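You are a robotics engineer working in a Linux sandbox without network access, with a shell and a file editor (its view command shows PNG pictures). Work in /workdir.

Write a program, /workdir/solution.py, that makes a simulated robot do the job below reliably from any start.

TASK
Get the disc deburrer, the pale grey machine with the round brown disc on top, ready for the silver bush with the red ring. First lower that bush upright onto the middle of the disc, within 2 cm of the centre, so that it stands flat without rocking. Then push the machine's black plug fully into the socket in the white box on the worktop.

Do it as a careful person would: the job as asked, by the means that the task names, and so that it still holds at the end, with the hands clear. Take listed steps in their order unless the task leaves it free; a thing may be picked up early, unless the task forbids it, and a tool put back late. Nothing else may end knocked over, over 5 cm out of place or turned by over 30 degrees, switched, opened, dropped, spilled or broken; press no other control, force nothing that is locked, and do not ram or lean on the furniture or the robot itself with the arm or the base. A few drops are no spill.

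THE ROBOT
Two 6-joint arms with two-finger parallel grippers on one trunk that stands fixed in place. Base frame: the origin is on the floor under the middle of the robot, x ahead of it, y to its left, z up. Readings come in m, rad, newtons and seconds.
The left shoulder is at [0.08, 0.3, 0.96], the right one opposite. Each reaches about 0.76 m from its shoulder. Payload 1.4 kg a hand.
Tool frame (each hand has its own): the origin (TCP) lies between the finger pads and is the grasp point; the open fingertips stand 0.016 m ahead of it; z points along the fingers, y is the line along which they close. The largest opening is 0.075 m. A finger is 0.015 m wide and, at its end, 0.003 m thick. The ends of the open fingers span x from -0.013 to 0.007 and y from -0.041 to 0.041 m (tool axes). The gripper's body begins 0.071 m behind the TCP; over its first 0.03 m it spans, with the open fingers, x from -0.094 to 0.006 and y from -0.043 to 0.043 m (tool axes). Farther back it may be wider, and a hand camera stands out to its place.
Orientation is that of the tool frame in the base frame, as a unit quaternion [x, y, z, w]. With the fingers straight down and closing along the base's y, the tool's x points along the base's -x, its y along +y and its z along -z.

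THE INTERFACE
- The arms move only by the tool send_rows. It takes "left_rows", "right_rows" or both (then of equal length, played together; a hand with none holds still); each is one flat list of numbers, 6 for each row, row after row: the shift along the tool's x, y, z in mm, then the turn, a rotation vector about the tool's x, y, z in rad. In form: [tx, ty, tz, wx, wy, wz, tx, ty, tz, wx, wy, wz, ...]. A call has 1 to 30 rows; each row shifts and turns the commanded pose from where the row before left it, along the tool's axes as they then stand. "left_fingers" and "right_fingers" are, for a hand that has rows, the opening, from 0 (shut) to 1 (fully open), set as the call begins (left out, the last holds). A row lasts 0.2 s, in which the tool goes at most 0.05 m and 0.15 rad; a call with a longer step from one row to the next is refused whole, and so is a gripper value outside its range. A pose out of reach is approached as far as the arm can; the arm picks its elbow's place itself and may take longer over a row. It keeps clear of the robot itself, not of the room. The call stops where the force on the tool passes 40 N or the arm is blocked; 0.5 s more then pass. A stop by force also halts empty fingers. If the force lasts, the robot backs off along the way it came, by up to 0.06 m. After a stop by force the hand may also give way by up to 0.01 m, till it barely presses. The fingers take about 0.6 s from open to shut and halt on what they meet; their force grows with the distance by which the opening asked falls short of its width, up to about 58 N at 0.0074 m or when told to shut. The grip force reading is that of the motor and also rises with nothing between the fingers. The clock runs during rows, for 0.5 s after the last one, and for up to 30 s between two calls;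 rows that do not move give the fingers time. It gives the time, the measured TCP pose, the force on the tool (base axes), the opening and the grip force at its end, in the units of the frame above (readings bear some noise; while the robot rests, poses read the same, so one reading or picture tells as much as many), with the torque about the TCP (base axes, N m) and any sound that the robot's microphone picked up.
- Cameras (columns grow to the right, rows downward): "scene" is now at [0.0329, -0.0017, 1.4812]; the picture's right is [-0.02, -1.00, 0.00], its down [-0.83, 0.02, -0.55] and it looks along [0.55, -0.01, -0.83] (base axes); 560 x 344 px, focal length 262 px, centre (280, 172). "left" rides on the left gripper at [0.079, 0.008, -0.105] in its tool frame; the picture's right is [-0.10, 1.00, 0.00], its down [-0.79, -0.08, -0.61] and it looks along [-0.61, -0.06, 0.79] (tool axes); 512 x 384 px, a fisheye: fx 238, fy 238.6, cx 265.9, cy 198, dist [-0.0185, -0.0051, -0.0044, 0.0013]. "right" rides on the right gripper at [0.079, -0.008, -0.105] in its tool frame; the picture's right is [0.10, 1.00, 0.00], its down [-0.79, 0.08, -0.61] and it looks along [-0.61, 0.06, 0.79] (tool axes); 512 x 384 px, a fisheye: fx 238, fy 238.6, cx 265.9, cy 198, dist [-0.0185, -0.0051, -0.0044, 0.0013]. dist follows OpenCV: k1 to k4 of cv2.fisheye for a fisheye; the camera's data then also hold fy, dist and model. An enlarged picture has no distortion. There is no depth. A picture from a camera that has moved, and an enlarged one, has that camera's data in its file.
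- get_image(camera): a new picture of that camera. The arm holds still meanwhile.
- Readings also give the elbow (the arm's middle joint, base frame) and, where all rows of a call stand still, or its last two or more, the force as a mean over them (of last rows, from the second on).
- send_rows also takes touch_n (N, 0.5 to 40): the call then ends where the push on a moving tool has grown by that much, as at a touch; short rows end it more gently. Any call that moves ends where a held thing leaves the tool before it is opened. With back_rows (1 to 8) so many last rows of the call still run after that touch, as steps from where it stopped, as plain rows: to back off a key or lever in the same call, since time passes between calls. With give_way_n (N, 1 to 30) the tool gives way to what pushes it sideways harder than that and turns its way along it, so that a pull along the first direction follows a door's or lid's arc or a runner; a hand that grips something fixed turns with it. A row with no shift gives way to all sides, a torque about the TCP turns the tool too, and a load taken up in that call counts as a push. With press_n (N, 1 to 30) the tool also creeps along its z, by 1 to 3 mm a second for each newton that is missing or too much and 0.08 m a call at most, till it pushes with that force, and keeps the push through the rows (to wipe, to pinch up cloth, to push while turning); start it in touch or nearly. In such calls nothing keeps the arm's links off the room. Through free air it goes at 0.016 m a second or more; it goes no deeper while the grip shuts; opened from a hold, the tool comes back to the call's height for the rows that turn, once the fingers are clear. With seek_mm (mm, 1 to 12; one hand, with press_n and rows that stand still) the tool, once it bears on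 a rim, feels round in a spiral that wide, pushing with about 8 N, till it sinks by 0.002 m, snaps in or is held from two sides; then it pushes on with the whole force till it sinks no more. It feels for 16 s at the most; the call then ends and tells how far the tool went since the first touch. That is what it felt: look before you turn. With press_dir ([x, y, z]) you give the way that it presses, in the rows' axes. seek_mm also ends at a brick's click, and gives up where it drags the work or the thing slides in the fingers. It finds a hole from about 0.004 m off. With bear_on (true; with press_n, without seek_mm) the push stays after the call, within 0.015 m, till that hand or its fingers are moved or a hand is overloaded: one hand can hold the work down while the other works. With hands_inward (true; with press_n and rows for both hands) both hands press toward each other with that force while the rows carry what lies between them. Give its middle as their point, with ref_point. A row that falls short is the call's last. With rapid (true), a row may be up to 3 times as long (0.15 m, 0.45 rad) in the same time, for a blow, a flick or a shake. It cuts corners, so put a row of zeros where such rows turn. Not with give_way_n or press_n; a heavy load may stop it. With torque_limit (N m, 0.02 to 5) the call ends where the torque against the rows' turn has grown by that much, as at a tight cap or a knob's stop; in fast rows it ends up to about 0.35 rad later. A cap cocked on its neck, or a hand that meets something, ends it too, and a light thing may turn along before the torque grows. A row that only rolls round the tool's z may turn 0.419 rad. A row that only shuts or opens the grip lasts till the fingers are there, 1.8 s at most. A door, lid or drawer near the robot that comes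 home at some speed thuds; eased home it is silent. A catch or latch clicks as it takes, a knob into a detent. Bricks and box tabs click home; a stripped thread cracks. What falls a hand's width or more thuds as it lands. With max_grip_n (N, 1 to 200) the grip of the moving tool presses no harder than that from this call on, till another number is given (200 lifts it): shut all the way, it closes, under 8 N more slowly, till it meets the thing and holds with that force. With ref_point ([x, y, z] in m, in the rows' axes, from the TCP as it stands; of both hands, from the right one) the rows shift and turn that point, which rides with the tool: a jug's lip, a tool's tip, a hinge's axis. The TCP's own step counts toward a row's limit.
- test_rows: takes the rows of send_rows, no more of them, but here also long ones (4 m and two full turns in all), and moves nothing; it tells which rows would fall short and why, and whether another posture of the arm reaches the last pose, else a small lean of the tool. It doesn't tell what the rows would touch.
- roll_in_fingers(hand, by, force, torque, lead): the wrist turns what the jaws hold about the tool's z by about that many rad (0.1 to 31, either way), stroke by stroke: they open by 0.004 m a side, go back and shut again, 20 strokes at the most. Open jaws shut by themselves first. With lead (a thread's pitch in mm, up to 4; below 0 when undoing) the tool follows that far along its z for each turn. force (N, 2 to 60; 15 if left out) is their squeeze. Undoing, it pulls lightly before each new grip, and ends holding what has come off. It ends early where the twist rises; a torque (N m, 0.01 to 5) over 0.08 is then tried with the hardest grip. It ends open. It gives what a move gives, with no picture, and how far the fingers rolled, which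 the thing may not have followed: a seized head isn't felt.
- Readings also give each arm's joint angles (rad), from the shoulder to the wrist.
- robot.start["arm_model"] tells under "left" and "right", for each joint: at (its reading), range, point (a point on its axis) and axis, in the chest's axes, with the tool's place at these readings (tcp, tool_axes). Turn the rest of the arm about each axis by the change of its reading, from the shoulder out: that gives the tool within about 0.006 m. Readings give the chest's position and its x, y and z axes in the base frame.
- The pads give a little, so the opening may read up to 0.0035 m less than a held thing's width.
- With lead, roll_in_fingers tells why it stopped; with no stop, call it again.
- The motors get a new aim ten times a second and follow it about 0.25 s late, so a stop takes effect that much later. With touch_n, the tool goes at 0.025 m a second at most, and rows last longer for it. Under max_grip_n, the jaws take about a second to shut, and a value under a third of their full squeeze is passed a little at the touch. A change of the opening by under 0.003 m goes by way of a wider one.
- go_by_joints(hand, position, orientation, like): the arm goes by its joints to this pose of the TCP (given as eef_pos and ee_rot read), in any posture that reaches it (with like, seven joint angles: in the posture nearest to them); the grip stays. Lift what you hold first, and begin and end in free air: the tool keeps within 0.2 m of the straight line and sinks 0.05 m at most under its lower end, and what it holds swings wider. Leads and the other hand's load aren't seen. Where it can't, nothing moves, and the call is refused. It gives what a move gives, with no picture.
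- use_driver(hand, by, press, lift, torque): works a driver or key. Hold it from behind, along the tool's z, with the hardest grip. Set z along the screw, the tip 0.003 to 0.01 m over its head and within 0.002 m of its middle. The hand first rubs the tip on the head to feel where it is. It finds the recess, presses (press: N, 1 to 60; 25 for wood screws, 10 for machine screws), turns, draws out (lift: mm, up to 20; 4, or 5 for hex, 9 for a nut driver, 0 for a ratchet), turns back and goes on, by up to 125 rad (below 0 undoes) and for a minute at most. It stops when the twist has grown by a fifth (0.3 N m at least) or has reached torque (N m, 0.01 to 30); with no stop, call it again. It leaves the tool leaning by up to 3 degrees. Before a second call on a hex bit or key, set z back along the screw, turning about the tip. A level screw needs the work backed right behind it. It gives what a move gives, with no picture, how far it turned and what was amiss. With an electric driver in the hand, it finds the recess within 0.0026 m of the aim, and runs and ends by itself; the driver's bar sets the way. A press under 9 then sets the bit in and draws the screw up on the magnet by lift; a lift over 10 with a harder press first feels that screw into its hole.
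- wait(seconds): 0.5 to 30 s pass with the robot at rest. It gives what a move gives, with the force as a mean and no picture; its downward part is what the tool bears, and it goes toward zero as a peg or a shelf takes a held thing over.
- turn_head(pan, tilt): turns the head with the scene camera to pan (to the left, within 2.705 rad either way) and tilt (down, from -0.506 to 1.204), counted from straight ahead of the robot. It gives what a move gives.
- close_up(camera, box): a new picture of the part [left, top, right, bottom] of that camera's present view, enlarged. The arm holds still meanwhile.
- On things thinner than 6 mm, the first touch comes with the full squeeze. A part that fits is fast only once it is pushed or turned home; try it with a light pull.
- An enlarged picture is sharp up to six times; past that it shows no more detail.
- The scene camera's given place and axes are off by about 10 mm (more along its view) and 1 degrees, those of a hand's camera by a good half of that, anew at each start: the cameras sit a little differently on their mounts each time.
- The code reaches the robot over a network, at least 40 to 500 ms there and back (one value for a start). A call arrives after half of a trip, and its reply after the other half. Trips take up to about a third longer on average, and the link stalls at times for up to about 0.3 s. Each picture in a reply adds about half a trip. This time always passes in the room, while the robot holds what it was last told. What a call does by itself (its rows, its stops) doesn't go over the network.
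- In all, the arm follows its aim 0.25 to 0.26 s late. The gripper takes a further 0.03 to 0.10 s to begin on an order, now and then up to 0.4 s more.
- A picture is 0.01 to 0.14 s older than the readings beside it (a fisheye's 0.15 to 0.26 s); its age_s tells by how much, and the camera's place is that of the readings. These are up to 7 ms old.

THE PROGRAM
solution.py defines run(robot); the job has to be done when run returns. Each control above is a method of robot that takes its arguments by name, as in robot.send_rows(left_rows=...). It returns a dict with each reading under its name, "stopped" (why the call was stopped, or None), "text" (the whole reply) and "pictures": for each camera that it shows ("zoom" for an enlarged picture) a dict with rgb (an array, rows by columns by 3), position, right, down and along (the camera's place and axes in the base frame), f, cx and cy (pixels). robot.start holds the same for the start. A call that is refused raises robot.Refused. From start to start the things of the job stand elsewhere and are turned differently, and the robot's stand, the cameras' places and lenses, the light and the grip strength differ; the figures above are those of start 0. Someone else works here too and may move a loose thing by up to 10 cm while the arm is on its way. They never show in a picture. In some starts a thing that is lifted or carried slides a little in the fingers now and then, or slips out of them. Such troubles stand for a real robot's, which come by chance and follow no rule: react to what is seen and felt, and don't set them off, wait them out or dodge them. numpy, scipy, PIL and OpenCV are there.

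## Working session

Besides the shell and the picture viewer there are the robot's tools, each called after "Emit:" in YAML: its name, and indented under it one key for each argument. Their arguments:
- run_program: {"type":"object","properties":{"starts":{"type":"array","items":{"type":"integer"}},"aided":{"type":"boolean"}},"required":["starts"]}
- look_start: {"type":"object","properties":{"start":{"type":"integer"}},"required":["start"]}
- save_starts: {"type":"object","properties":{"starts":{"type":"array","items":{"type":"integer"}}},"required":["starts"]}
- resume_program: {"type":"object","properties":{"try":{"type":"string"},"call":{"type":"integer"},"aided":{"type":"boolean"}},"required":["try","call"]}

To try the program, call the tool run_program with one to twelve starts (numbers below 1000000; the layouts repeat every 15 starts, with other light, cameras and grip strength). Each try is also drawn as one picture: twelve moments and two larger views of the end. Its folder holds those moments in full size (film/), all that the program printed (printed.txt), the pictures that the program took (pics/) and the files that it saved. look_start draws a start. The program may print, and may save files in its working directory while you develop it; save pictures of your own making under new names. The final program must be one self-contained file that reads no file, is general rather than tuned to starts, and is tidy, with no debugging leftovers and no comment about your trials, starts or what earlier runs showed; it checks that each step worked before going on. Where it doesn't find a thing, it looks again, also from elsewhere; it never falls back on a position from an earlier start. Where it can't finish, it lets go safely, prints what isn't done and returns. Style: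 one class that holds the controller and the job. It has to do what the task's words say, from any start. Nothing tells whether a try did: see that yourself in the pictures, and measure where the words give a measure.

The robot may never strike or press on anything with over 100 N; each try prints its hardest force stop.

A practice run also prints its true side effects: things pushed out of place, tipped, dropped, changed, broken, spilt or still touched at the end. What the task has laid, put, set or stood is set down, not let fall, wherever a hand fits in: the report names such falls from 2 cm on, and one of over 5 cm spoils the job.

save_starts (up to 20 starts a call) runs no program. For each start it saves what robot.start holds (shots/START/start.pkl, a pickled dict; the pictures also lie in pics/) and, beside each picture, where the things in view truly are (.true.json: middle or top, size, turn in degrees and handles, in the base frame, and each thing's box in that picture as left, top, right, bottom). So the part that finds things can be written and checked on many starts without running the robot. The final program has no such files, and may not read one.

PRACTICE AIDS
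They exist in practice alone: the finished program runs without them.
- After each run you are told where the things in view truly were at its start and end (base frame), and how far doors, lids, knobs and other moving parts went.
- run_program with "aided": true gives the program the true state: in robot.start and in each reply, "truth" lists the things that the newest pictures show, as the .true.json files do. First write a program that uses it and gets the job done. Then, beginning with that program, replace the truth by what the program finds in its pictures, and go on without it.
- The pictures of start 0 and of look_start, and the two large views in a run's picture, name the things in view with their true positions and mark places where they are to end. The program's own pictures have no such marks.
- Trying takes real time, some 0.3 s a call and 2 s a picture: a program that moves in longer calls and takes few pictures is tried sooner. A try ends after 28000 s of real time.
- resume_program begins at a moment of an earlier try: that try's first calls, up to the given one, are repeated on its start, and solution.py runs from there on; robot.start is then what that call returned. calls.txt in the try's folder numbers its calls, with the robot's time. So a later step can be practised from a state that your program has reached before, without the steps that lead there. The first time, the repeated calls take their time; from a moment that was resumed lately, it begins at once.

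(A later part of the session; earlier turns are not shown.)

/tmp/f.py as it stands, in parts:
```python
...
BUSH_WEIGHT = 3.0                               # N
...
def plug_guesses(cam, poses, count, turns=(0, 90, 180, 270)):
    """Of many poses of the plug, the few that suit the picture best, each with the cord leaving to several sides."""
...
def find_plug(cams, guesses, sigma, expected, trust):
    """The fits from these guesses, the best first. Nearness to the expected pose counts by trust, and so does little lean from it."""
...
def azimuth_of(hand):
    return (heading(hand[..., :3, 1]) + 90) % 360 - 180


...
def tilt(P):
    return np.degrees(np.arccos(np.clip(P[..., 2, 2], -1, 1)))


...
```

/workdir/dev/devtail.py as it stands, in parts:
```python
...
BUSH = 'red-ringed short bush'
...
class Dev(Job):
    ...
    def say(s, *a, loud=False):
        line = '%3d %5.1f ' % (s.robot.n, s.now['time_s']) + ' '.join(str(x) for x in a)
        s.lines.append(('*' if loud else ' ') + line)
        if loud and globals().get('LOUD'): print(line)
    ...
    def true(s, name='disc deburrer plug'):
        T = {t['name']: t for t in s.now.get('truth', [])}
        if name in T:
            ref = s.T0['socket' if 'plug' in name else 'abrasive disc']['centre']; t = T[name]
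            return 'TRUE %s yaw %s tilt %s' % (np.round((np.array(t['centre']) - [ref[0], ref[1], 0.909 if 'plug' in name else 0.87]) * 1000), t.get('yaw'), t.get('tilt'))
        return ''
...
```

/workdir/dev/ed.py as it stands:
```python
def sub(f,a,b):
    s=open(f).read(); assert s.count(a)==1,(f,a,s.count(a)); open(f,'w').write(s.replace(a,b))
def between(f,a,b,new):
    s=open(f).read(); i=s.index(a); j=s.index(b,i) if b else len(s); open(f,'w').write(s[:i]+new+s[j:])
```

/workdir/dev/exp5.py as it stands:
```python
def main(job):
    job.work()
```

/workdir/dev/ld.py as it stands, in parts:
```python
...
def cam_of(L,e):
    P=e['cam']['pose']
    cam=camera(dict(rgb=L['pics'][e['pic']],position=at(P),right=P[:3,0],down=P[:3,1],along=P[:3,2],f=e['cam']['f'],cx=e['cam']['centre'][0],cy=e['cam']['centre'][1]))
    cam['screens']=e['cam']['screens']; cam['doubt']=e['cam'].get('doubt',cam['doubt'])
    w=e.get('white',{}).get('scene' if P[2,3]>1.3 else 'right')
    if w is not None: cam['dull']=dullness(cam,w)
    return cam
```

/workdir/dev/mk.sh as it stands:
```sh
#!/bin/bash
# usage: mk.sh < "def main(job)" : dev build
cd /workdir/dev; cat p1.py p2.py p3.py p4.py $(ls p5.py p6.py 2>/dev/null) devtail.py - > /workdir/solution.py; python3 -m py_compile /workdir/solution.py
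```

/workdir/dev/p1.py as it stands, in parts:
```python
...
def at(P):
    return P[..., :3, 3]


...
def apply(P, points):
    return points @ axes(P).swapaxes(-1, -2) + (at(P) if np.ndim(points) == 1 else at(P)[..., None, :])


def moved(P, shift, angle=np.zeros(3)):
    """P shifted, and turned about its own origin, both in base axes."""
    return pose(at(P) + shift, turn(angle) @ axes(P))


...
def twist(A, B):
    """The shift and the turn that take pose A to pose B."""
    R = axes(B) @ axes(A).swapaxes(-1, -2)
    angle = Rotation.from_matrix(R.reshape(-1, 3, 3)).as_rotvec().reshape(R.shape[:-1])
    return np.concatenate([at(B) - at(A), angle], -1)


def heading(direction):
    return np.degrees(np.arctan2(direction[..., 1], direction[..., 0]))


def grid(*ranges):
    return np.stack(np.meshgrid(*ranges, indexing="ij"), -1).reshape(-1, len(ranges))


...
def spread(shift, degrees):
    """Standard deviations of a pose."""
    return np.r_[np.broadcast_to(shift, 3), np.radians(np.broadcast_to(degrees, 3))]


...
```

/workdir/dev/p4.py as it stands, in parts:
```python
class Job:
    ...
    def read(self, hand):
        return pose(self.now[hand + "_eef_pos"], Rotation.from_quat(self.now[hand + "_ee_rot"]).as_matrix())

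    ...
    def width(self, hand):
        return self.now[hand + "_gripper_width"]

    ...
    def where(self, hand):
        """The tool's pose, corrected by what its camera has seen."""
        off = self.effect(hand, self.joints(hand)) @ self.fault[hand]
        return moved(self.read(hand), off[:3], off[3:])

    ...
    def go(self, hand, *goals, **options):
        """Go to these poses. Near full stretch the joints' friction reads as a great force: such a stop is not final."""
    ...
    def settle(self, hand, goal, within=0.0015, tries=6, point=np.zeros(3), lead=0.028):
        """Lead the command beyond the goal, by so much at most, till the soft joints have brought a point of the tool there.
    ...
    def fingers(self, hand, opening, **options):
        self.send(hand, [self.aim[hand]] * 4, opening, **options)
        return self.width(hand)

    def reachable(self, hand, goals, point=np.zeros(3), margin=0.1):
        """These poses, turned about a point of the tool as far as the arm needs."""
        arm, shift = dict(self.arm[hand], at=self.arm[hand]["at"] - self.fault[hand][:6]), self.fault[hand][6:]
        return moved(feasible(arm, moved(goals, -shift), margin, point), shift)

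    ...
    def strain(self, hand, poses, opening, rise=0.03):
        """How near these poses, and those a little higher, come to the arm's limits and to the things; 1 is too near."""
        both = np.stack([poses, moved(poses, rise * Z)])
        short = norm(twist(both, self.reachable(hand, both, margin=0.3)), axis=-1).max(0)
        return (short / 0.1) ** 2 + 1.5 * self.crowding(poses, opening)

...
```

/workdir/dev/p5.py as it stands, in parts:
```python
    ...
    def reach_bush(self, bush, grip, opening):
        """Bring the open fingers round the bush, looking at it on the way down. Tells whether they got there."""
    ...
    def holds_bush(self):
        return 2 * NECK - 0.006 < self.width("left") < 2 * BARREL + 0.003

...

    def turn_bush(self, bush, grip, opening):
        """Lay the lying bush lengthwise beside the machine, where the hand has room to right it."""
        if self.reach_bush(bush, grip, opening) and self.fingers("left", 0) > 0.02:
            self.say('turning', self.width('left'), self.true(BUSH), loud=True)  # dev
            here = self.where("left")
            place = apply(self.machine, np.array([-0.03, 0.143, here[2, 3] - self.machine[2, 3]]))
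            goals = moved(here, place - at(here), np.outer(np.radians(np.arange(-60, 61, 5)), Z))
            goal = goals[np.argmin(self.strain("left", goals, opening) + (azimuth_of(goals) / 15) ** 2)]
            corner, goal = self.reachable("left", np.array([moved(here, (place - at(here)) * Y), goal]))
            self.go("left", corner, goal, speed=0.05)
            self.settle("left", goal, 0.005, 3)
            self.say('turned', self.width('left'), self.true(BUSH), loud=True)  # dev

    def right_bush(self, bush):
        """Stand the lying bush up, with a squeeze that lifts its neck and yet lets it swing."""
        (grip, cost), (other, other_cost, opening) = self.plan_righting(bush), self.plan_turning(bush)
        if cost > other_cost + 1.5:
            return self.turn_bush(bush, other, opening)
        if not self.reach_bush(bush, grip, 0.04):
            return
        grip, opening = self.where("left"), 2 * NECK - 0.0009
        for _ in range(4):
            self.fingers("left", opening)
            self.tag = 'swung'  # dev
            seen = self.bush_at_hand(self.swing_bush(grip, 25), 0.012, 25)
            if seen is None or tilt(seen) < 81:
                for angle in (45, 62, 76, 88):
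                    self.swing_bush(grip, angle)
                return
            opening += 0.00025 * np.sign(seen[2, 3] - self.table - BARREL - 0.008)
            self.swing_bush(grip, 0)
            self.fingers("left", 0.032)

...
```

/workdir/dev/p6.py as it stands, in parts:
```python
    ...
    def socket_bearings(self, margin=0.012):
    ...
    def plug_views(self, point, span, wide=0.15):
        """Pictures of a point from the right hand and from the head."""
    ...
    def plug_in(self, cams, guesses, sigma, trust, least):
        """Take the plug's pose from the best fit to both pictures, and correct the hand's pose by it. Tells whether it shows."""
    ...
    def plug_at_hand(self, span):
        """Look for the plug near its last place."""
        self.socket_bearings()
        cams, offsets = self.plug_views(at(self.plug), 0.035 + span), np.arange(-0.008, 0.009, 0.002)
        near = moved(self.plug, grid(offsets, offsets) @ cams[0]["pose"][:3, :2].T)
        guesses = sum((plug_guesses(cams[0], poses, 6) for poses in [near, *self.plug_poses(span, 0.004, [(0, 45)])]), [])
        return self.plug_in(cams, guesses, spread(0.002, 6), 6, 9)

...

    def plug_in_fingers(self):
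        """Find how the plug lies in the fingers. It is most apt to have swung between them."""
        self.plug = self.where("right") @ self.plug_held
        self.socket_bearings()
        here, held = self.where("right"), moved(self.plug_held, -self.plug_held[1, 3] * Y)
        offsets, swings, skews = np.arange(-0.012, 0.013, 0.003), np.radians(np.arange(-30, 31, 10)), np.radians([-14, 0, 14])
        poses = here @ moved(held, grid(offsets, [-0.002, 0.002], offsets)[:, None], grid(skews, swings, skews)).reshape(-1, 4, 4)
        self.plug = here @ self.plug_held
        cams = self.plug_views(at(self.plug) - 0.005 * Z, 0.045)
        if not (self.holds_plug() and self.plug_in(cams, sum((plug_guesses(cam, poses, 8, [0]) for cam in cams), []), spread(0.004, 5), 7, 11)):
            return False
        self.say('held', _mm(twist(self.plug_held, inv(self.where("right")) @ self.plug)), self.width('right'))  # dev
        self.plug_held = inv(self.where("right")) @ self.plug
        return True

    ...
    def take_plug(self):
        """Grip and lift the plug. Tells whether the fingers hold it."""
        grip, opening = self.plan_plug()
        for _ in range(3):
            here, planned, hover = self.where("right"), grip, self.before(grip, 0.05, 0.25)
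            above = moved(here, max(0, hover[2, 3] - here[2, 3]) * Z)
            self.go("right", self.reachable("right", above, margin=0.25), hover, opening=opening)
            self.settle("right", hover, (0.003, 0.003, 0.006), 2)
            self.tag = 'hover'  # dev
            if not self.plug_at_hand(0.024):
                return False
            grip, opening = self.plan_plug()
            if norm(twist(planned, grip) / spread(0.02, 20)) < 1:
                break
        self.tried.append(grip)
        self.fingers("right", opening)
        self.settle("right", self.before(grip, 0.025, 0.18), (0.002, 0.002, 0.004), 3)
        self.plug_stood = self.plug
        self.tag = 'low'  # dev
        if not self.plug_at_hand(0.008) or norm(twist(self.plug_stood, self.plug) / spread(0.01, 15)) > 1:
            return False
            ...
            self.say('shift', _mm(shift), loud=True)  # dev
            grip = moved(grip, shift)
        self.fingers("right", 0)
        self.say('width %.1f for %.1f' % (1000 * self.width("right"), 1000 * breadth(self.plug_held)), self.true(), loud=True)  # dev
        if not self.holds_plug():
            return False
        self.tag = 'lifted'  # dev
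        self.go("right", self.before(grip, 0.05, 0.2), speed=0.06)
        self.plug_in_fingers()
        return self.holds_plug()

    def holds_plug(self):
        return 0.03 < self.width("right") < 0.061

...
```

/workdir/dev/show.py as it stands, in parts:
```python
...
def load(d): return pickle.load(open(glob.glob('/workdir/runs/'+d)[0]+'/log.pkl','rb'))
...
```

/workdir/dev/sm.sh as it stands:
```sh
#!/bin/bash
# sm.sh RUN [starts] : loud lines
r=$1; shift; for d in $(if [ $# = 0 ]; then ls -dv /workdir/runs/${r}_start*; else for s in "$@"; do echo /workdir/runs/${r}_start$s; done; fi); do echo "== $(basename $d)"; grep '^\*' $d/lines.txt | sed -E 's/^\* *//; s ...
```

```bash
cd /workdir/dev; cat ed.py; python3 - <<'EOF'
import re
s=open('p5.py').read()
old=s[s.index('    def turn_bush(self'):s.index('    def right_bush(self')]
new='''    def draw_in(self, rise, opening):
        """Take the held bush, low over the worktop, away from the edge to beside the machine. The hand comes to point ahead."""
        here = moved(self.where("left"), rise * Z)
        place = apply(self.machine, np.array([-0.033, 0.143, here[2, 3] - self.machine[2, 3]]))
        goals = moved(here, place - at(here), np.outer(np.radians(np.arange(-60, 61, 5)), Z))
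        goal = goals[np.argmin(self.strain("left", goals, opening) + (azimuth_of(goals) / 15) ** 2)]
        way = self.reachable("left", np.array([here, moved(here, (place - at(here)) * Y), goal]))
        if self.go("left", *way, speed=0.05):
            self.settle("left", way[-1], 0.005, 3)
        self.say('drawn in', self.width('left'), self.true(BUSH), loud=True)  # dev

    def turn_bush(self, bush, grip, opening):
        """Lay the lying bush lengthwise beside the machine, where the hand has room to right it."""
        if self.reach_bush(bush, grip, opening) and self.fingers("left", 0) > 0.02:
            self.say('turning', self.width('left'), self.true(BUSH), loud=True)  # dev
            self.draw_in(0, opening)

'''
s=s.replace(old,new)
old='''        here = self.where("left")
        bush, self.force["left"] = here @ self.bush_held, BUSH_WEIGHT
        if not self.holds_bush() or not self.go("left", moved(here, (self.machine[2, 3] + 0.025 - bush[2, 3]) * Z), speed=0.1):
            return False
'''
new='''        foot, self.force["left"] = at(inv(self.machine) @ self.where("left") @ self.bush_held), BUSH_WEIGHT
        if self.holds_bush() and foot[0] < -0.05 and foot[1] > 0 and foot[2] < -0.07:
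            self.draw_in(0.02, self.width("left"))
        rise = self.machine[2, 3] + 0.025 - (self.where("left") @ self.bush_held)[2, 3]
        if not self.holds_bush() or not self.go("left", moved(self.where("left"), rise * Z), speed=0.1):
            return False
'''
assert old in s
s=s.replace(old,new)
open('p5.py','w').write(s)

s=open('p6.py').read()
old='''    def plug_in_fingers(self):
        """Find how the plug lies in the fingers. It is most apt to have swung between them."""'''
new='''    def plug_in_fingers(self, swing=30):
        """Find how the plug lies in the fingers. It is most apt to have swung between them, by so many degrees at most."""'''
assert old in s; s=s.replace(old,new)
old='''        offsets, swings, skews = np.arange(-0.012, 0.013, 0.003), np.radians(np.arange(-30, 31, 10)), np.radians([-14, 0, 14])
'''
new='''        offsets, swings, skews = np.arange(-0.012, 0.013, 0.003), np.radians(np.arange(-swing, swing + 1, 10)), np.radians([-14, 0, 14])
'''
assert old in s; s=s.replace(old,new)
old='''        self.plug_in_fingers()
        return self.holds_plug()
'''
new='''        self.plug_in_fingers(70)
        return self.holds_plug()
'''
assert old in s; s=s.replace(old,new)
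old='''            if not self.plug_at_hand(0.024):
                return False
'''
new='''            if not self.plug_at_hand(0.024):
                self.tried.append(grip)
                return False
'''
assert old in s; s=s.replace(old,new)
open('p6.py','w').write(s)
EOF
W=170 bash sm.sh 079 221 | sed -n 1,60p
```

```text
def sub(f,a,b):
    s=open(f).read(); assert s.count(a)==1,(f,a,s.count(a)); open(f,'w').write(s.replace(a,b))
def between(f,a,b,new):
    s=open(f).read(); i=s.index(a); j=s.index(b,i) if b else len(s); open(f,'w').write(s[:i]+new+s[j:])
== 079_start221
13 bush from head [-77.6 224.7 -97 ] T [-86 219 29] yaw 3 tilt 0
13 plan bush 0.32 [np.float64(0.025), np.int64(0), np.int64(50)]
28 bush width 34 T [-86 219 29] yaw 3 tilt 0
29 left False the held thing left the tool; the commanded pose is no []
29 failed 0 T [-81 258 18] yaw -16 tilt 90
35 bush from head [-80 236 -79.6] T [-81 258 18] yaw -16 tilt 90
35 plan righting 1.05 [np.float64(73.3437491695142), np.int64(0), np.int64(25), np.int64(-15)]
35 plan turning 0.96 [np.float64(61.3437491695142), np.int64(-12), np.int64(50), np.int64(0)]
54 arc 25 0.0256 T [-85 247 29] yaw -5 tilt 66
57 arc 45 0.0256 T [-88 233 36] yaw -2 tilt 58
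58 arc 62 0.0256 T [-92 220 37] yaw 1 tilt 51
60 arc 76 0.0256 T [-93 206 36] yaw 1 tilt 51
61 arc 88 0.0256 T [-97 199 33] yaw 3 tilt 44
61 failed 0.0256 T [-97 199 33] yaw 3 tilt 44
67 bush from head [-96.2 190.8 -78.4] T [-99 215 18] yaw -7 tilt 90
67 plan righting 0.48 [np.float64(82.50938785483358), np.int64(0), np.int64(10), np.int64(-5)]
67 plan turning 0.56 [np.float64(274.50938785483356), np.int64(12), np.int64(30), np.int64(0)]
83 left False the held thing left the tool; the commanded pose is now []
84 arc 25 0.0256 T [-101 205 28] yaw -1 tilt 64
88 arc 45 0.0256 T [-101 189 31] yaw 1 tilt 54
89 arc 62 0.0256 T [-104 181 33] yaw 2 tilt 41
90 arc 76 0.0256 T [-104 170 34] yaw 3 tilt 31
94 arc 88 0.0257 T [-104 162 33] yaw 4 tilt 17
94 failed 0.0257 T [-104 162 33] yaw 4 tilt 17
100 bush from head [-94.3 155.4 -97.2] T [-100 150 29] yaw 3 tilt 0
100 plan bush 0.32 [np.float64(0.025), np.int64(0), np.int64(50)]
114 bush width 34.1 T [-100 151 29] yaw 4 tilt 0
117 in hand [0.4 0.5 -0.4 0.6 2.3 0.1] 0.0341 T [-93 148 152] yaw 4 tilt 2
123 in hand [-0.9 -0.7 -0.2 0.1 0.8 -0.1] 0.034 T [-11 -15 144] yaw -16 tilt 1
129 low T [-1 -2 132] yaw -17 tilt 0
133 down [-1.9 1.1 -0.3 0.5 1.1 -0.2] T [-2 -2 125] yaw -17 tilt 1
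139 bush from head [-0.3 -1.3 -0.2] T [-2 -1 125] yaw -17 tilt 0
152 plan e 123 kind (-53, 0) lean 50 yaw -0 roll 5 az 68 open 71 slant 0.4 cost 6.33 [5 3.7 12.4]
159 plan e 122 kind (-53, 0) lean 50 yaw -0 roll 10 az 68 open 72 slant 0.4 cost 7.22 [5 3.7 12.4]
177 at [-0.5 -0.2 5.5] T [109 26 -18] yaw -148 tilt 0
179 shift [-1.3 -3.2 0.3]
183 at [-0.1 0.4 -0.7] T [109 26 -18] yaw -148 tilt 0
184 width 52.6 for 52.8 T [109 26 -17] yaw -143 tilt 5
189 seating 22.49 resting 0.35
202 stand T [98 -60 -24] yaw 138 tilt 76
203 open T [99 -26 -13] yaw 161 tilt 90
211 sunk -0 T [99 -26 -13] yaw 161 tilt 90
211 plan e -55 kind (0, -32) lean 35 yaw 6 roll 5 az -55 open 59 slant 0.7 cost 5.56 [2.8 15.4 4.5]
218 plan e -54 kind (0, -32) lean 35 yaw 6 roll 5 az -54 open 59 slant 0.7 cost 5.07 [2.8 15.4 4.5]
231 at [-0.7 0.5 -0.6] T [99 -26 -13] yaw 161 tilt 90
234 width 42.1 for 42.7 T [100 -26 -11] yaw 161 tilt 91
239 seating 4.10 resting 1.41
246 right False the held thing left the tool; the commanded pose is no []
252 open T [84 -35 -7] yaw 114 tilt 130
261 sunk -0 T [84 -35 -7] yaw 114 tilt 130
261 plan e 14 kind (0, 32) lean 45 yaw -0 roll 0 az 11 open 62 slant 0.3 cost 3.32 [-2.6 4.9 4.1]
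268 plan e 14 kind (0, 32) lean 45 yaw -0 roll 0 az 11 open 62 slant 0.3 cost 3.16 [-3.3 6.4 5.3]
280 at [0.1 -0.6 -0.4] T [84 -35 -7] yaw 114 tilt 130
283 width 40.9 for 42.7 T [83 -40 -4] yaw 108 tilt 142
284 right False the held thing left the tool; the commanded pose is no []
290 open T [84 -34 -7] yaw 116 tilt 130
298 sunk -0 T [84 -34 -7] yaw 116 tilt 130
298 plan e 15 kind (0, 0) lean 40 yaw -12 roll -10 az 4 open 56 slant 0.6 cost 3.65 [0 -3.1 9.7]
308 open T [84 -34 -7] yaw 116 tilt 130
```

```bash
cd /workdir/dev; cat ld.py; cat t_pins.py; cat lp.py | head -50
```

```text
import sys,pickle,time,os
exec(''.join(open('/workdir/dev/p%d.py'%k).read() for k in range(1,7)))
np.set_printoptions(precision=1,suppress=True,linewidth=170)
def _mm(t): return np.round(t * [1000, 1000, 1000, 57.3, 57.3, 57.3][:len(t)], 1)
def job_of(d,call=None):
    L=pickle.load(open('/workdir/runs/%s/log.pkl'%d,'rb'))
    job=Job.__new__(Job); job.__dict__.update(L['state']); job.now=dict(L['state']['last'])
    if call is not None: job.__dict__.update(L['state']['shots'][call])
    job.say=lambda *a,**k:print(*a); job.tell=lambda *a,**k:None; job.true=lambda *a:''
    return job,L
def cam_of(L,e):
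    P=e['cam']['pose']
    cam=camera(dict(rgb=L['pics'][e['pic']],position=at(P),right=P[:3,0],down=P[:3,1],along=P[:3,2],f=e['cam']['f'],cx=e['cam']['centre'][0],cy=e['cam']['centre'][1]))
    cam['screens']=e['cam']['screens']; cam['doubt']=e['cam'].get('doubt',cam['doubt'])
    w=e.get('white',{}).get('scene' if P[2,3]>1.3 else 'right')
    if w is not None: cam['dull']=dullness(cam,w)
    return cam
exec(open('/workdir/dev/show.py').read().split("if __name__")[0])
np.set_printoptions(precision=1,suppress=True)
E0,E1=[],[]
for d in sorted(glob.glob('/workdir/runs/07[5-8]_start*')):
    try: L=pickle.load(open(d+'/log.pkl','rb'))
    except Exception: continue
    s=L['state']; 
    if 'socket' not in s['T0']: continue
    ref=np.r_[s['T0']['socket']['centre'][:2],0.909]; out=[]
    for e in L['log']:
        if e['fn']=='find_plug' and e['tag']=='pushed' and e['view']==0 and e['out']['score']>0.42:
            T={t['name']:t for t in e['truth'] or []}.get('disc deburrer plug')
            if T is None: continue
            c=np.array(T['centre'])-ref
            if c[2]<0.0205: continue
            P=e['out']['joint']; U=e['out']['unsure']; tips=apply(P,-PINS*Z)-at(e['socket']); t2=tips-U[:,2]/U[2,2]*tips[2]
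            true=c-0.0209*P[:3,2]
            E0.append(tips[:2]-true[:2]); E1.append(t2[:2]-true[:2]); out.append('%s|%s|%s'%(1000*tips,1000*t2[:2],1000*true[:2]))
    if out: print(d[14:],*out[:3])
E0,E1=np.array(E0)*1000,np.array(E1)*1000
print(len(E0),np.median(norm(E0,axis=1)),np.median(norm(E1,axis=1)),np.percentile(norm(E0,axis=1),85),np.percentile(norm(E1,axis=1),85))
# lp.py RUN tag,tag : indices of pictures with these tags
exec(open('/workdir/dev/show.py').read().split("if __name__")[0])
ims=[]; size=int(sys.argv[1])
for spec in sys.argv[2:]:
    d,_,sel=spec.partition('@'); L=load(d); tags,_,sl=sel.partition('@')
    ks=sorted({e['pic'] for e in L['log'] if e['tag'] in tags.split(',') and e['fn'] in ('find_plug','snap')})
    if sl: ks=eval('ks[%s]'%sl)
    ims+=[picture(L,k,size,marks=os.environ.get('M','1')=='1') for k in ks]
tile(ims,max(1,min(len(ims),1320//size)),'/workdir/dev/t.png')
```

```bash
cd /workdir/dev; cat > t_sw.py <<'EOF'
exec(open('/workdir/dev/ld.py').read())
import glob
for d in sorted(glob.glob('/workdir/runs/07[7-9]_start*'))[int(sys.argv[1])::2]:
    try: L=pickle.load(open(d+'/log.pkl','rb'))
    except Exception: continue
    E=[e for e in L['log'] if e['fn']=='find_plug' and e['tag']=='lifted']
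    for a,b in zip(E[::2],E[1::2]):
        T={t['name']:t for t in a['truth'] or []}.get('disc deburrer plug')
        cams=[cam_of(L,a),cam_of(L,b)]; expected=a['args'][2]; here=a['hand'][0]
        held=inv(here)@expected; held=moved(held,-held[1,3]*Y); out=[]
        for swing in (30,70):
            t=time.time()
            offsets, swings, skews = np.arange(-0.012, 0.013, 0.003), np.radians(np.arange(-swing, swing+1, 10)), np.radians([-14, 0, 14])
            poses = here @ moved(held, grid(offsets, [-0.002, 0.002], offsets)[:, None], grid(skews, swings, skews)).reshape(-1, 4, 4)
            f=find_plug(cams,sum((plug_guesses(cam, poses, 8, [0]) for cam in cams), []),spread(0.004, 5),expected,7)[0]
            out.append('%.2f w%.0f tilt %.0f yaw %.0f sw %.0f'%(f['score'],f['worth'],tilt(f['pose']),heading(f['pose'][:3,0]),np.degrees(twist(held,inv(here)@f['pose'])[4])))
        if out[0]!=out[1] or abs(T['tilt']-tilt(f['pose']))>8: print(d[14:],T['tilt'],T['yaw'],'|',' | '.join(out),flush=True)
EOF
export OMP_NUM_THREADS=1; (timeout 400 python3 t_sw.py 0 > /tmp/a0 2>&1 &); timeout 400 python3 t_sw.py 1 > /tmp/a1 2>&1; sleep 10; cat /tmp/a0 /tmp/a1
```

```text
077_start71 115 94.0 | 0.33 w6 tilt 72 yaw 89 sw 1 | 0.33 w6 tilt 72 yaw 89 sw 1
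077_start74 29 -89.0 | 0.63 w28 tilt 38 yaw -85 sw -27 | 0.63 w28 tilt 38 yaw -85 sw -27
078_start146 2 -148.0 | 0.59 w31 tilt 13 yaw -141 sw 11 | 0.59 w31 tilt 13 yaw -141 sw 11
078_start176 49 -168.0 | 0.60 w34 tilt 49 yaw -169 sw 1 | 0.50 w22 tilt 46 yaw -168 sw 5
077_start80 23 170.0 | 0.38 w0 tilt 15 yaw 178 sw 30 | 0.38 w0 tilt 15 yaw 178 sw 30
078_start161 4 -145.0 | 0.67 w28 tilt 3 yaw -145 sw 4 | 0.66 w28 tilt 3 yaw -145 sw 4
078_start191 57 167.0 | 0.66 w35 tilt 55 yaw 169 sw 3 | 0.58 w25 tilt 60 yaw 169 sw -7
079_start213 4 21.0 | 0.78 w27 tilt 13 yaw 19 sw 9 | 0.78 w27 tilt 13 yaw 19 sw 9
079_start217 26 63.0 | 0.46 w8 tilt 16 yaw 41 sw 13 | 0.46 w8 tilt 16 yaw 41 sw 13
079_start221 57 -149.0 | 0.54 w14 tilt 31 yaw -139 sw -33 | 0.67 w29 tilt 65 yaw -157 sw -66
```

```bash
cd /workdir/dev; python3 - <<'EOF'
from ed import *
between('p6.py','    def plug_in_fingers(self, swing=30):',"        self.say('held'",'''    def plug_in_fingers(self, ranges=((-30, 30),)):
        """Find how the plug lies in the fingers. It is most apt to have swung between them, within these ranges of degrees."""
        self.plug = self.where("right") @ self.plug_held
        self.socket_bearings()
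        here, held = self.where("right"), moved(self.plug_held, -self.plug_held[1, 3] * Y)
        self.plug, offsets, skews = here @ self.plug_held, np.arange(-0.012, 0.013, 0.003), (-14, 0, 14)
        cams, guesses = self.plug_views(at(self.plug) - 0.005 * Z, 0.045), []
        for (least, most), cam in itertools.product(ranges, cams):
            turns = np.radians(grid(skews, np.arange(least, most + 1, 10), skews))
            poses = here @ moved(held, grid(offsets, (-0.002, 0.002), offsets)[:, None], turns).reshape(-1, 4, 4)
            guesses += plug_guesses(cam, poses, 8, [0])
        if not (self.holds_plug() and self.plug_in(cams, guesses, spread(0.004, 5), 7, 11)):
            return False
''')
sub('p6.py','self.plug_in_fingers(70)','self.plug_in_fingers(((-30, 30), (-70, -40), (40, 70)))')
EOF
cat > t_sw.py <<'EOF'
exec(open('/workdir/dev/ld.py').read())
import glob
for d in sorted(glob.glob('/workdir/runs/07[6-9]_start*'))[int(sys.argv[1])::2]:
    try: L=pickle.load(open(d+'/log.pkl','rb'))
    except Exception: continue
    E=[e for e in L['log'] if e['fn']=='find_plug' and e['tag']=='lifted']
    for a,b in zip(E[::2],E[1::2]):
        T={t['name']:t for t in a['truth'] or []}.get('disc deburrer plug')
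        cams=[cam_of(L,a),cam_of(L,b)]; expected=a['args'][2]; here=a['hand'][0]
        held=inv(here)@expected; held=moved(held,-held[1,3]*Y); out=[]; G=[]
        for rs in (((-30,30),),((-70,-40),(40,70))):
            for lo,hi in rs:
                offsets, swings, skews = np.arange(-0.012, 0.013, 0.003), np.radians(np.arange(lo, hi+1, 10)), np.radians([-14, 0, 14])
                poses = here @ moved(held, grid(offsets, [-0.002, 0.002], offsets)[:, None], grid(skews, swings, skews)).reshape(-1, 4, 4)
                G+=sum((plug_guesses(cam, poses, 8, [0]) for cam in cams), [])
            f=find_plug(cams,G,spread(0.004, 5),expected,7)[0]
            out.append('%.2f w%.0f tilt %.0f yaw %.0f sw %.0f'%(f['score'],f['worth'],tilt(f['pose']),heading(f['pose'][:3,0]),np.degrees(twist(held,inv(here)@f['pose'])[4])))
        if out[0]!=out[1]: print(d[14:],T['tilt'],T['yaw'],'|',' | '.join(out),flush=True)
print('done')
EOF
export OMP_NUM_THREADS=1; (timeout 500 python3 t_sw.py 0 > /tmp/a0 2>&1 &); timeout 500 python3 t_sw.py 1 > /tmp/a1 2>&1; sleep 15; cat /tmp/a0 /tmp/a1; bash mk.sh < exp5.py
```

```text
done
079_start221 57 -149.0 | 0.54 w14 tilt 31 yaw -139 sw -33 | 0.67 w29 tilt 65 yaw -157 sw -66
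done
```

Emit:
run_program:
  starts: [221,222,101,56,224,225,226,230,231,233,237,238]
  aided: true

```text
start 221: the program ran to its end; ended at 606 s after 270 calls; force stops 0; side effects: none; picture: runs/080_start221/film.png
truly, at the start (base frame, m): red-ringed short bush middle [0.511, 0.219, 0.899], turned 3.0 degrees; abrasive disc middle [0.597, 0.0, 0.961], turned to 0.0 degrees (shut 0.0, open 360.0); disc deburrer plug middle [0.666, -0.121, 0.891], turned -148.0 degrees; socket middle [0.557, -0.147, 0.898], turned 90.0 degrees; reject bin middle [0.64, 0.26, 0.915], turned 90.0 degrees; disc deburrer cord middle [0.642, -0.119, 0.892]; suction head middle [0.595, -0.53, 0.89], turned 90.0 degrees; vent button middle [0.595, -0.53, 0.922], slid to -0.0 (shut 0.0, open 0.003); machined bush middle [0.8, -0.142, 0.902], turned 90.0 degrees; finished part carrier middle [0.8, -0.11, 0.876], turned 90.0 degrees
truly, at the end (base frame, m): red-ringed short bush middle [0.596, -0.002, 0.995], turned -23.0 degrees; abrasive disc middle [0.597, 0.0, 0.961], turned to 0.1 degrees (shut 0.0, open 360.0); disc deburrer plug middle [0.557, -0.147, 0.912], turned 90.0 degrees; socket middle [0.557, -0.147, 0.898], turned 90.0 degrees; reject bin middle [0.64, 0.26, 0.915], turned 90.0 degrees; disc deburrer cord middle [0.613, -0.119, 0.908]; vent button middle [0.595, -0.53, 0.922], slid to -0.0 (shut 0.0, open 0.003); suction head middle [0.595, -0.53, 0.89], turned 90.0 degrees
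truly, parts that move: abrasive disc turns from 0 (shut) to 360 (open) degrees: 0 at the start, 0 to 0.1 on the way, 0.1 at the end; vent button slides from 0 (shut) to 3 (open) mm: -0 at the start, -0 to -0 on the way, -0 at the end; parts scale tare button slides from 0 (shut) to 2 (open) mm: -0 at the start, -0 to -0 on the way, -0 at the end

start 222: the program ran to its end; ended at 429 s after 211 calls; force stops 0; side effects: none; picture: runs/080_start222/film.png
truly, at the start (base frame, m): red-ringed short bush middle [0.524, 0.12, 0.899], turned -163.0 degrees; abrasive disc middle [0.597, 0.0, 0.961], turned to 0.0 degrees (shut 0.0, open 360.0); disc deburrer plug middle [0.671, -0.136, 0.891], turned 96.0 degrees; socket middle [0.557, -0.147, 0.898], turned 90.0 degrees; reject bin middle [0.64, 0.26, 0.915], turned 90.0 degrees; suction head middle [0.595, -0.53, 0.89], turned 90.0 degrees; vent button middle [0.595, -0.53, 0.922], slid to -0.0 (shut 0.0, open 0.003); machined bush middle [0.8, -0.142, 0.902], turned 90.0 degrees; finished part carrier middle [0.8, -0.11, 0.876], turned 90.0 degrees
truly, at the end (base frame, m): red-ringed short bush middle [0.596, -0.003, 0.995], turned -142.0 degrees; abrasive disc middle [0.597, 0.0, 0.961], turned to -0.0 degrees (shut 0.0, open 360.0); disc deburrer plug middle [0.557, -0.147, 0.912], turned 90.0 degrees; socket middle [0.557, -0.147, 0.898], turned 90.0 degrees; reject bin middle [0.64, 0.26, 0.915], turned 90.0 degrees; disc deburrer cord middle [0.625, -0.132, 0.895]; vent button middle [0.595, -0.53, 0.922], slid to -0.0 (shut 0.0, open 0.003); suction head middle [0.595, -0.53, 0.89], turned 90.0 degrees
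truly, parts that move: abrasive disc turns from 0 (shut) to 360 (open) degrees: 0 at the start, 0 to 0 on the way, -0 at the end; vent button slides from 0 (shut) to 3 (open) mm: -0 at the start, -0 to -0 on the way, -0 at the end; parts scale tare button slides from 0 (shut) to 2 (open) mm: -0 at the start, -0 to -0 on the way, -0 at the end

start 101: the program ran to its end; ended at 668 s after 306 calls; force stops 0; side effects: none; picture: runs/080_start101/film.png
truly, at the start (base frame, m): red-ringed short bush middle [0.511, 0.219, 0.899], turned 3.0 degrees; abrasive disc middle [0.597, 0.0, 0.961], turned to 0.0 degrees (shut 0.0, open 360.0); disc deburrer plug middle [0.666, -0.121, 0.891], turned -148.0 degrees; socket middle [0.557, -0.147, 0.898], turned 90.0 degrees; reject bin middle [0.64, 0.26, 0.915], turned 90.0 degrees; disc deburrer cord middle [0.642, -0.119, 0.892]; suction head middle [0.595, -0.53, 0.89], turned 90.0 degrees; vent button middle [0.595, -0.53, 0.922], slid to -0.0 (shut 0.0, open 0.003); machined bush middle [0.8, -0.142, 0.902], turned 90.0 degrees; finished part carrier middle [0.8, -0.11, 0.876], turned 90.0 degrees
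truly, at the end (base frame, m): red-ringed short bush middle [0.597, -0.002, 0.995], turned 9.0 degrees; abrasive disc middle [0.597, 0.0, 0.961], turned to -0.0 degrees (shut 0.0, open 360.0); disc deburrer plug middle [0.557, -0.147, 0.912], turned 90.0 degrees; socket middle [0.557, -0.147, 0.898], turned 90.0 degrees; reject bin middle [0.64, 0.26, 0.915], turned 90.0 degrees; disc deburrer cord middle [0.613, -0.119, 0.908]; vent button middle [0.595, -0.53, 0.922], slid to -0.0 (shut 0.0, open 0.003); suction head middle [0.595, -0.53, 0.89], turned 90.0 degrees; machined bush middle [0.8, -0.142, 0.902], turned 90.0 degrees
truly, parts that move: abrasive disc turns from 0 (shut) to 360 (open) degrees: 0 at the start, 0 to 0 on the way, -0 at the end; vent button slides from 0 (shut) to 3 (open) mm: -0 at the start, -0 to -0 on the way, -0 at the end; parts scale tare button slides from 0 (shut) to 2 (open) mm: -0 at the start, -0 to -0 on the way, -0 at the end

start 56: the program ran to its end; ended at 701 s after 263 calls; force stops 0; side effects: none; picture: runs/080_start56/film.png
truly, at the start (base frame, m): red-ringed short bush middle [0.511, 0.219, 0.899], turned 3.0 degrees; abrasive disc middle [0.597, 0.0, 0.961], turned to 0.0 degrees (shut 0.0, open 360.0); disc deburrer plug middle [0.666, -0.121, 0.891], turned -148.0 degrees; socket middle [0.557, -0.147, 0.898], turned 90.0 degrees; reject bin middle [0.64, 0.26, 0.915], turned 90.0 degrees; suction head middle [0.595, -0.53, 0.89], turned 90.0 degrees; vent button middle [0.595, -0.53, 0.922], slid to -0.0 (shut 0.0, open 0.003); disc deburrer cord middle [0.642, -0.119, 0.892]; machined bush middle [0.8, -0.142, 0.902], turned 90.0 degrees; finished part carrier middle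 [0.8, -0.11, 0.876], turned 90.0 degrees
truly, at the end (base frame, m): red-ringed short bush middle [0.595, -0.001, 0.995], turned -7.0 degrees; abrasive disc middle [0.597, 0.0, 0.961], turned to 2.0 degrees (shut 0.0, open 360.0); disc deburrer plug middle [0.646, -0.204, 0.837], turned 121.0 degrees; socket middle [0.557, -0.147, 0.898], turned 90.0 degrees; disc deburrer cord middle [0.631, -0.151, 0.876]; suction head middle [0.595, -0.53, 0.89], turned 90.0 degrees; reject bin middle [0.64, 0.26, 0.915], turned 90.0 degrees; machined bush middle [0.801, -0.142, 0.902], turned 90.0 degrees; square cover plate middle [0.876, -0.31, 0.871], turned 86.0 degrees; finished part carrier middle [0.801, -0.11, 0.876], turned 90.0 degrees; square cover plate middle [0.878, -0.415, 0.871], turned 91.0 degrees; machined bush middle [0.868, -0.142, 0.902], turned 90.0 degrees; machined bush middle [0.868, -0.077, 0.902], turned 90.0 degrees
truly, parts that move: abrasive disc turns from 0 (shut) to 360 (open) degrees: 0 at the start, 0 to 2 on the way, 2 at the end; vent button slides from 0 (shut) to 3 (open) mm: -0 at the start, -0 to -0 on the way, -0 at the end; parts scale tare button slides from 0 (shut) to 2 (open) mm: -0 at the start, -0 to -0 on the way, -0 at the end
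the plug is not to be seen

start 224: the program ran to its end; ended at 586 s after 298 calls; force stops 0; side effects: none; picture: runs/080_start224/film.png
truly, at the start (base frame, m): red-ringed short bush middle [0.5, 0.163, 0.899], turned 71.0 degrees; abrasive disc middle [0.547, 0.0, 0.961], turned to 0.0 degrees (shut 0.0, open 360.0); disc deburrer plug middle [0.594, -0.179, 0.891], turned -77.0 degrees; socket middle [0.507, -0.147, 0.898], turned 90.0 degrees; disc deburrer cord middle [0.583, -0.143, 0.89]; suction head middle [0.545, -0.53, 0.89], turned 90.0 degrees; vent button middle [0.545, -0.53, 0.922], slid to -0.0 (shut 0.0, open 0.003); reject bin middle [0.59, 0.26, 0.915], turned 90.0 degrees; machined bush middle [0.75, -0.142, 0.902], turned 90.0 degrees; finished part carrier middle [0.75, -0.11, 0.876], turned 90.0 degrees; square cover plate middle [0.826, -0.31, 0.871], turned 86.0 degrees; square cover plate middle [0.828, -0.415, 0.871], turned 91.0 degrees; machined bush middle [0.818, -0.142, 0.902], turned 90.0 degrees
truly, at the end (base frame, m): red-ringed short bush middle [0.545, -0.004, 0.995], turned 67.0 degrees; abrasive disc middle [0.547, 0.0, 0.961], turned to 0.0 degrees (shut 0.0, open 360.0); disc deburrer plug middle [0.507, -0.147, 0.912], turned 90.0 degrees; socket middle [0.507, -0.147, 0.898], turned 90.0 degrees; reject bin middle [0.59, 0.26, 0.915], turned 90.0 degrees; disc deburrer cord middle [0.575, -0.134, 0.902]; vent button middle [0.545, -0.53, 0.922], slid to -0.0 (shut 0.0, open 0.003); suction head middle [0.545, -0.53, 0.89], turned 90.0 degrees; machined bush middle [0.75, -0.142, 0.902], turned 90.0 degrees; finished part carrier middle [0.75, -0.11, 0.876], turned 90.0 degrees
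truly, parts that move: abrasive disc turns from 0 (shut) to 360 (open) degrees: 0 at the start, 0 to 0 on the way, 0 at the end; vent button slides from 0 (shut) to 3 (open) mm: -0 at the start, -0 to -0 on the way, -0 at the end; parts scale tare button slides from 0 (shut) to 2 (open) mm: -0 at the start, -0 to -0 on the way, -0 at the end

start 225: the program ran to its end; ended at 594 s after 275 calls; force stops 0; side effects: none; picture: runs/080_start225/film.png
truly, at the start (base frame, m): red-ringed short bush middle [0.512, 0.123, 0.899], turned 118.0 degrees; abrasive disc middle [0.597, 0.0, 0.961], turned to 0.0 degrees (shut 0.0, open 360.0); disc deburrer plug middle [0.632, -0.117, 0.891], turned -1.0 degrees; socket middle [0.557, -0.147, 0.898], turned 90.0 degrees; reject bin middle [0.64, 0.26, 0.915], turned 90.0 degrees; disc deburrer cord middle [0.642, -0.142, 0.889]; suction head middle [0.595, -0.53, 0.89], turned 90.0 degrees; vent button middle [0.595, -0.53, 0.922], slid to -0.0 (shut 0.0, open 0.003); machined bush middle [0.8, -0.142, 0.902], turned 90.0 degrees; finished part carrier middle [0.8, -0.11, 0.876], turned 90.0 degrees
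truly, at the end (base frame, m): red-ringed short bush middle [0.597, -0.001, 0.995], turned 174.0 degrees; abrasive disc middle [0.597, 0.0, 0.961], turned to 1.7 degrees (shut 0.0, open 360.0); disc deburrer plug middle [0.557, -0.147, 0.912], turned 90.0 degrees; socket middle [0.557, -0.147, 0.898], turned 90.0 degrees; reject bin middle [0.639, 0.265, 0.915], turned 90.0 degrees; disc deburrer cord middle [0.629, -0.134, 0.902]; vent button middle [0.595, -0.53, 0.922], slid to -0.0 (shut 0.0, open 0.003); suction head middle [0.595, -0.53, 0.89], turned 90.0 degrees; machined bush middle [0.8, -0.142, 0.902], turned 90.0 degrees
truly, parts that move: abrasive disc turns from 0 (shut) to 360 (open) degrees: 0 at the start, 0 to 1.7 on the way, 1.7 at the end; vent button slides from 0 (shut) to 3 (open) mm: -0 at the start, -0 to -0 on the way, -0 at the end; parts scale tare button slides from 0 (shut) to 2 (open) mm: -0 at the start, -0 to -0 on the way, -0 at the end

start 226: the program ran to its end; ended at 360 s after 165 calls; force stops 0; side effects: none; picture: runs/080_start226/film.png
truly, at the start (base frame, m): red-ringed short bush middle [0.561, 0.149, 0.899], turned 23.0 degrees; abrasive disc middle [0.647, 0.0, 0.961], turned to 0.0 degrees (shut 0.0, open 360.0); disc deburrer plug middle [0.68, -0.16, 0.891], turned -9.0 degrees; socket middle [0.607, -0.147, 0.898], turned 90.0 degrees; reject bin middle [0.69, 0.26, 0.915], turned 90.0 degrees; disc deburrer cord middle [0.689, -0.145, 0.889]; suction head middle [0.645, -0.53, 0.89], turned 90.0 degrees; vent button middle [0.645, -0.53, 0.922], slid to -0.0 (shut 0.0, open 0.003)
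truly, at the end (base frame, m): red-ringed short bush middle [0.64, 0.004, 0.995], turned 13.0 degrees; abrasive disc middle [0.647, 0.0, 0.961], turned to 0.2 degrees (shut 0.0, open 360.0); disc deburrer plug middle [0.607, -0.147, 0.912], turned 90.0 degrees; socket middle [0.607, -0.147, 0.898], turned 90.0 degrees; reject bin middle [0.69, 0.26, 0.915], turned 90.0 degrees; disc deburrer cord middle [0.666, -0.12, 0.906]; suction head middle [0.645, -0.53, 0.89], turned 90.0 degrees
truly, parts that move: abrasive disc turns from 0 (shut) to 360 (open) degrees: 0 at the start, 0 to 0.2 on the way, 0.2 at the end; vent button slides from 0 (shut) to 3 (open) mm: -0 at the start, -0 to -0 on the way, -0 at the end; parts scale tare button slides from 0 (shut) to 2 (open) mm: -0 at the start, -0 to -0 on the way, -0 at the end

start 230: the program ran to its end; ended at 844 s after 401 calls; force stops 0; side effects: none; picture: runs/080_start230/film.png
truly, at the start (base frame, m): red-ringed short bush middle [0.561, 0.119, 0.899], turned -80.0 degrees; abrasive disc middle [0.647, 0.0, 0.961], turned to 0.0 degrees (shut 0.0, open 360.0); disc deburrer plug middle [0.688, -0.166, 0.891], turned -129.0 degrees; socket middle [0.607, -0.147, 0.898], turned 90.0 degrees; reject bin middle [0.69, 0.26, 0.915], turned 90.0 degrees; disc deburrer cord middle [0.665, -0.113, 0.901]; suction head middle [0.645, -0.53, 0.89], turned 90.0 degrees; vent button middle [0.645, -0.53, 0.922], slid to -0.0 (shut 0.0, open 0.003)
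truly, at the end (base frame, m): red-ringed short bush middle [0.644, -0.001, 0.995], turned -82.0 degrees; abrasive disc middle [0.647, 0.0, 0.961], turned to -0.0 degrees (shut 0.0, open 360.0); disc deburrer plug middle [0.607, -0.147, 0.912], turned 90.0 degrees; socket middle [0.607, -0.147, 0.898], turned 90.0 degrees; reject bin middle [0.69, 0.267, 0.915], turned 86.0 degrees; disc deburrer cord middle [0.675, -0.12, 0.912]; vent button middle [0.645, -0.53, 0.922], slid to -0.0 (shut 0.0, open 0.003); suction head middle [0.645, -0.53, 0.89], turned 90.0 degrees
truly, parts that move: abrasive disc turns from 0 (shut) to 360 (open) degrees: 0 at the start, 0 to 0 on the way, -0 at the end; vent button slides from 0 (shut) to 3 (open) mm: -0 at the start, -0 to -0 on the way, -0 at the end; parts scale tare button slides from 0 (shut) to 2 (open) mm: -0 at the start, -0 to -0 on the way, -0 at the end

start 231: the program ran to its end; ended at 845 s after 399 calls; force stops 0; side effects: none; picture: runs/080_start231/film.png
truly, at the start (base frame, m): red-ringed short bush middle [0.577, 0.139, 0.899], turned 96.0 degrees; abrasive disc middle [0.597, 0.0, 0.961], turned to 0.0 degrees (shut 0.0, open 360.0); disc deburrer plug middle [0.652, -0.14, 0.891], turned 154.0 degrees; socket middle [0.557, -0.147, 0.898], turned 90.0 degrees; reject bin middle [0.64, 0.26, 0.915], turned 90.0 degrees; suction head middle [0.595, -0.53, 0.89], turned 90.0 degrees; vent button middle [0.595, -0.53, 0.922], slid to -0.0 (shut 0.0, open 0.003); disc deburrer cord middle [0.656, -0.115, 0.887]; machined bush middle [0.8, -0.142, 0.902], turned 90.0 degrees; finished part carrier middle [0.8, -0.11, 0.876], turned 90.0 degrees
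truly, at the end (base frame, m): red-ringed short bush middle [0.596, -0.001, 0.995], turned 81.0 degrees; abrasive disc middle [0.597, 0.0, 0.961], turned to -0.1 degrees (shut 0.0, open 360.0); disc deburrer plug middle [0.557, -0.147, 0.912], turned 90.0 degrees; socket middle [0.557, -0.147, 0.898], turned 90.0 degrees; reject bin middle [0.64, 0.261, 0.915], turned 89.0 degrees; vent button middle [0.595, -0.53, 0.922], slid to -0.0 (shut 0.0, open 0.003); disc deburrer cord middle [0.619, -0.131, 0.893]; suction head middle [0.595, -0.53, 0.89], turned 90.0 degrees
truly, parts that move: abrasive disc turns from 0 (shut) to 360 (open) degrees: 0 at the start, -0.1 to 0 on the way, -0.1 at the end; vent button slides from 0 (shut) to 3 (open) mm: -0 at the start, -0 to -0 on the way, -0 at the end; parts scale tare button slides from 0 (shut) to 2 (open) mm: -0 at the start, -0 to -0 on the way, -0 at the end

start 233: the program ran to its end; ended at 498 s after 256 calls; force stops 0; side effects: none; picture: runs/080_start233/film.png
truly, at the start (base frame, m): red-ringed short bush middle [0.485, 0.13, 0.899], turned 33.0 degrees; abrasive disc middle [0.547, 0.0, 0.961], turned to 0.0 degrees (shut 0.0, open 360.0); disc deburrer plug middle [0.592, -0.152, 0.892], turned -133.0 degrees; socket middle [0.507, -0.147, 0.898], turned 90.0 degrees; disc deburrer cord middle [0.59, -0.129, 0.891]; suction head middle [0.545, -0.53, 0.89], turned 90.0 degrees; vent button middle [0.545, -0.53, 0.922], slid to -0.0 (shut 0.0, open 0.003); reject bin middle [0.59, 0.26, 0.915], turned 90.0 degrees; machined bush middle [0.75, -0.142, 0.902], turned 90.0 degrees; finished part carrier middle [0.75, -0.11, 0.876], turned 90.0 degrees; square cover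 plate middle [0.826, -0.31, 0.871], turned 86.0 degrees; square cover plate middle [0.828, -0.415, 0.871], turned 91.0 degrees; machined bush middle [0.818, -0.142, 0.902], turned 90.0 degrees
truly, at the end (base frame, m): red-ringed short bush middle [0.546, -0.001, 0.995], turned 73.0 degrees; abrasive disc middle [0.547, 0.0, 0.961], turned to 0.4 degrees (shut 0.0, open 360.0); disc deburrer plug middle [0.507, -0.147, 0.912], turned 90.0 degrees; socket middle [0.507, -0.147, 0.898], turned 90.0 degrees; reject bin middle [0.59, 0.26, 0.915], turned 90.0 degrees; disc deburrer cord middle [0.574, -0.136, 0.9]; vent button middle [0.545, -0.53, 0.922], slid to -0.0 (shut 0.0, open 0.003); suction head middle [0.545, -0.53, 0.89], turned 90.0 degrees; machined bush middle [0.75, -0.142, 0.902], turned 90.0 degrees; finished part carrier middle [0.75, -0.11, 0.876], turned 90.0 degrees; lid middle [0.83, 0.27, 0.933], turned 90.0 degrees; square cover plate middle [0.826, -0.31, 0.871], turned 86.0 degrees; sample tin middle [0.83, 0.27, 0.9], turned 90.0 degrees
truly, parts that move: abrasive disc turns from 0 (shut) to 360 (open) degrees: 0 at the start, -0.1 to 0.4 on the way, 0.4 at the end; vent button slides from 0 (shut) to 3 (open) mm: -0 at the start, -0 to -0 on the way, -0 at the end; parts scale tare button slides from 0 (shut) to 2 (open) mm: -0 at the start, -0 to -0 on the way, -0 at the end

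start 237: the program ran to its end; ended at 572 s after 245 calls; force stops 0; side effects: none; picture: runs/080_start237/film.png
truly, at the start (base frame, m): red-ringed short bush middle [0.524, 0.12, 0.899], turned -163.0 degrees; abrasive disc middle [0.597, 0.0, 0.961], turned to 0.0 degrees (shut 0.0, open 360.0); disc deburrer plug middle [0.671, -0.136, 0.891], turned 96.0 degrees; socket middle [0.557, -0.147, 0.898], turned 90.0 degrees; reject bin middle [0.64, 0.26, 0.915], turned 90.0 degrees; suction head middle [0.595, -0.53, 0.89], turned 90.0 degrees; vent button middle [0.595, -0.53, 0.922], slid to -0.0 (shut 0.0, open 0.003); disc deburrer cord middle [0.682, -0.124, 0.888]; machined bush middle [0.8, -0.142, 0.902], turned 90.0 degrees; finished part carrier middle [0.8, -0.11, 0.876], turned 90.0 degrees
truly, at the end (base frame, m): red-ringed short bush middle [0.596, -0.002, 0.995], turned -122.0 degrees; abrasive disc middle [0.597, 0.0, 0.961], turned to 2.7 degrees (shut 0.0, open 360.0); disc deburrer plug middle [0.557, -0.147, 0.912], turned 90.0 degrees; socket middle [0.557, -0.147, 0.898], turned 90.0 degrees; reject bin middle [0.64, 0.26, 0.915], turned 90.0 degrees; disc deburrer cord middle [0.626, -0.132, 0.895]; vent button middle [0.595, -0.53, 0.922], slid to -0.0 (shut 0.0, open 0.003); suction head middle [0.595, -0.53, 0.89], turned 90.0 degrees; machined bush middle [0.8, -0.142, 0.902], turned 90.0 degrees
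truly, parts that move: abrasive disc turns from 0 (shut) to 360 (open) degrees: 0 at the start, 0 to 2.7 on the way, 2.7 at the end; vent button slides from 0 (shut) to 3 (open) mm: -0 at the start, -0 to -0 on the way, -0 at the end; parts scale tare button slides from 0 (shut) to 2 (open) mm: -0 at the start, -0 to -0 on the way, -0 at the end

start 238: the program ran to its end; ended at 550 s after 277 calls; force stops 4, the hardest at 49 N; side effects: none; picture: runs/080_start238/film.png
truly, at the start (base frame, m): red-ringed short bush middle [0.568, 0.098, 0.899], turned 152.0 degrees; abrasive disc middle [0.647, -0.05, 0.961], turned to 0.0 degrees (shut 0.0, open 360.0); disc deburrer plug middle [0.713, -0.201, 0.891], turned 3.0 degrees; socket middle [0.607, -0.197, 0.898], turned 90.0 degrees; reject bin middle [0.69, 0.21, 0.915], turned 90.0 degrees; disc deburrer cord middle [0.709, -0.199, 0.887]; suction head middle [0.645, -0.58, 0.89], turned 90.0 degrees; vent button middle [0.645, -0.58, 0.922], slid to -0.0 (shut 0.0, open 0.003)
truly, at the end (base frame, m): red-ringed short bush middle [0.651, -0.055, 0.995], turned 123.0 degrees; abrasive disc middle [0.647, -0.05, 0.961], turned to -0.0 degrees (shut 0.0, open 360.0); disc deburrer plug middle [0.607, -0.197, 0.912], turned 90.0 degrees; socket middle [0.607, -0.197, 0.898], turned 90.0 degrees; reject bin middle [0.69, 0.21, 0.915], turned 90.0 degrees; disc deburrer cord middle [0.671, -0.177, 0.893]; vent button middle [0.645, -0.58, 0.922], slid to -0.0 (shut 0.0, open 0.003); suction head middle [0.645, -0.58, 0.89], turned 90.0 degrees
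truly, parts that move: abrasive disc turns from 0 (shut) to 360 (open) degrees: 0 at the start, 0 to 0 on the way, -0 at the end; vent button slides from 0 (shut) to 3 (open) mm: -0 at the start, -0 to -0 on the way, -0 at the end; parts scale tare button slides from 0 (shut) to 2 (open) mm: -0 at the start, -0 to -0 on the way, -0 at the end
```

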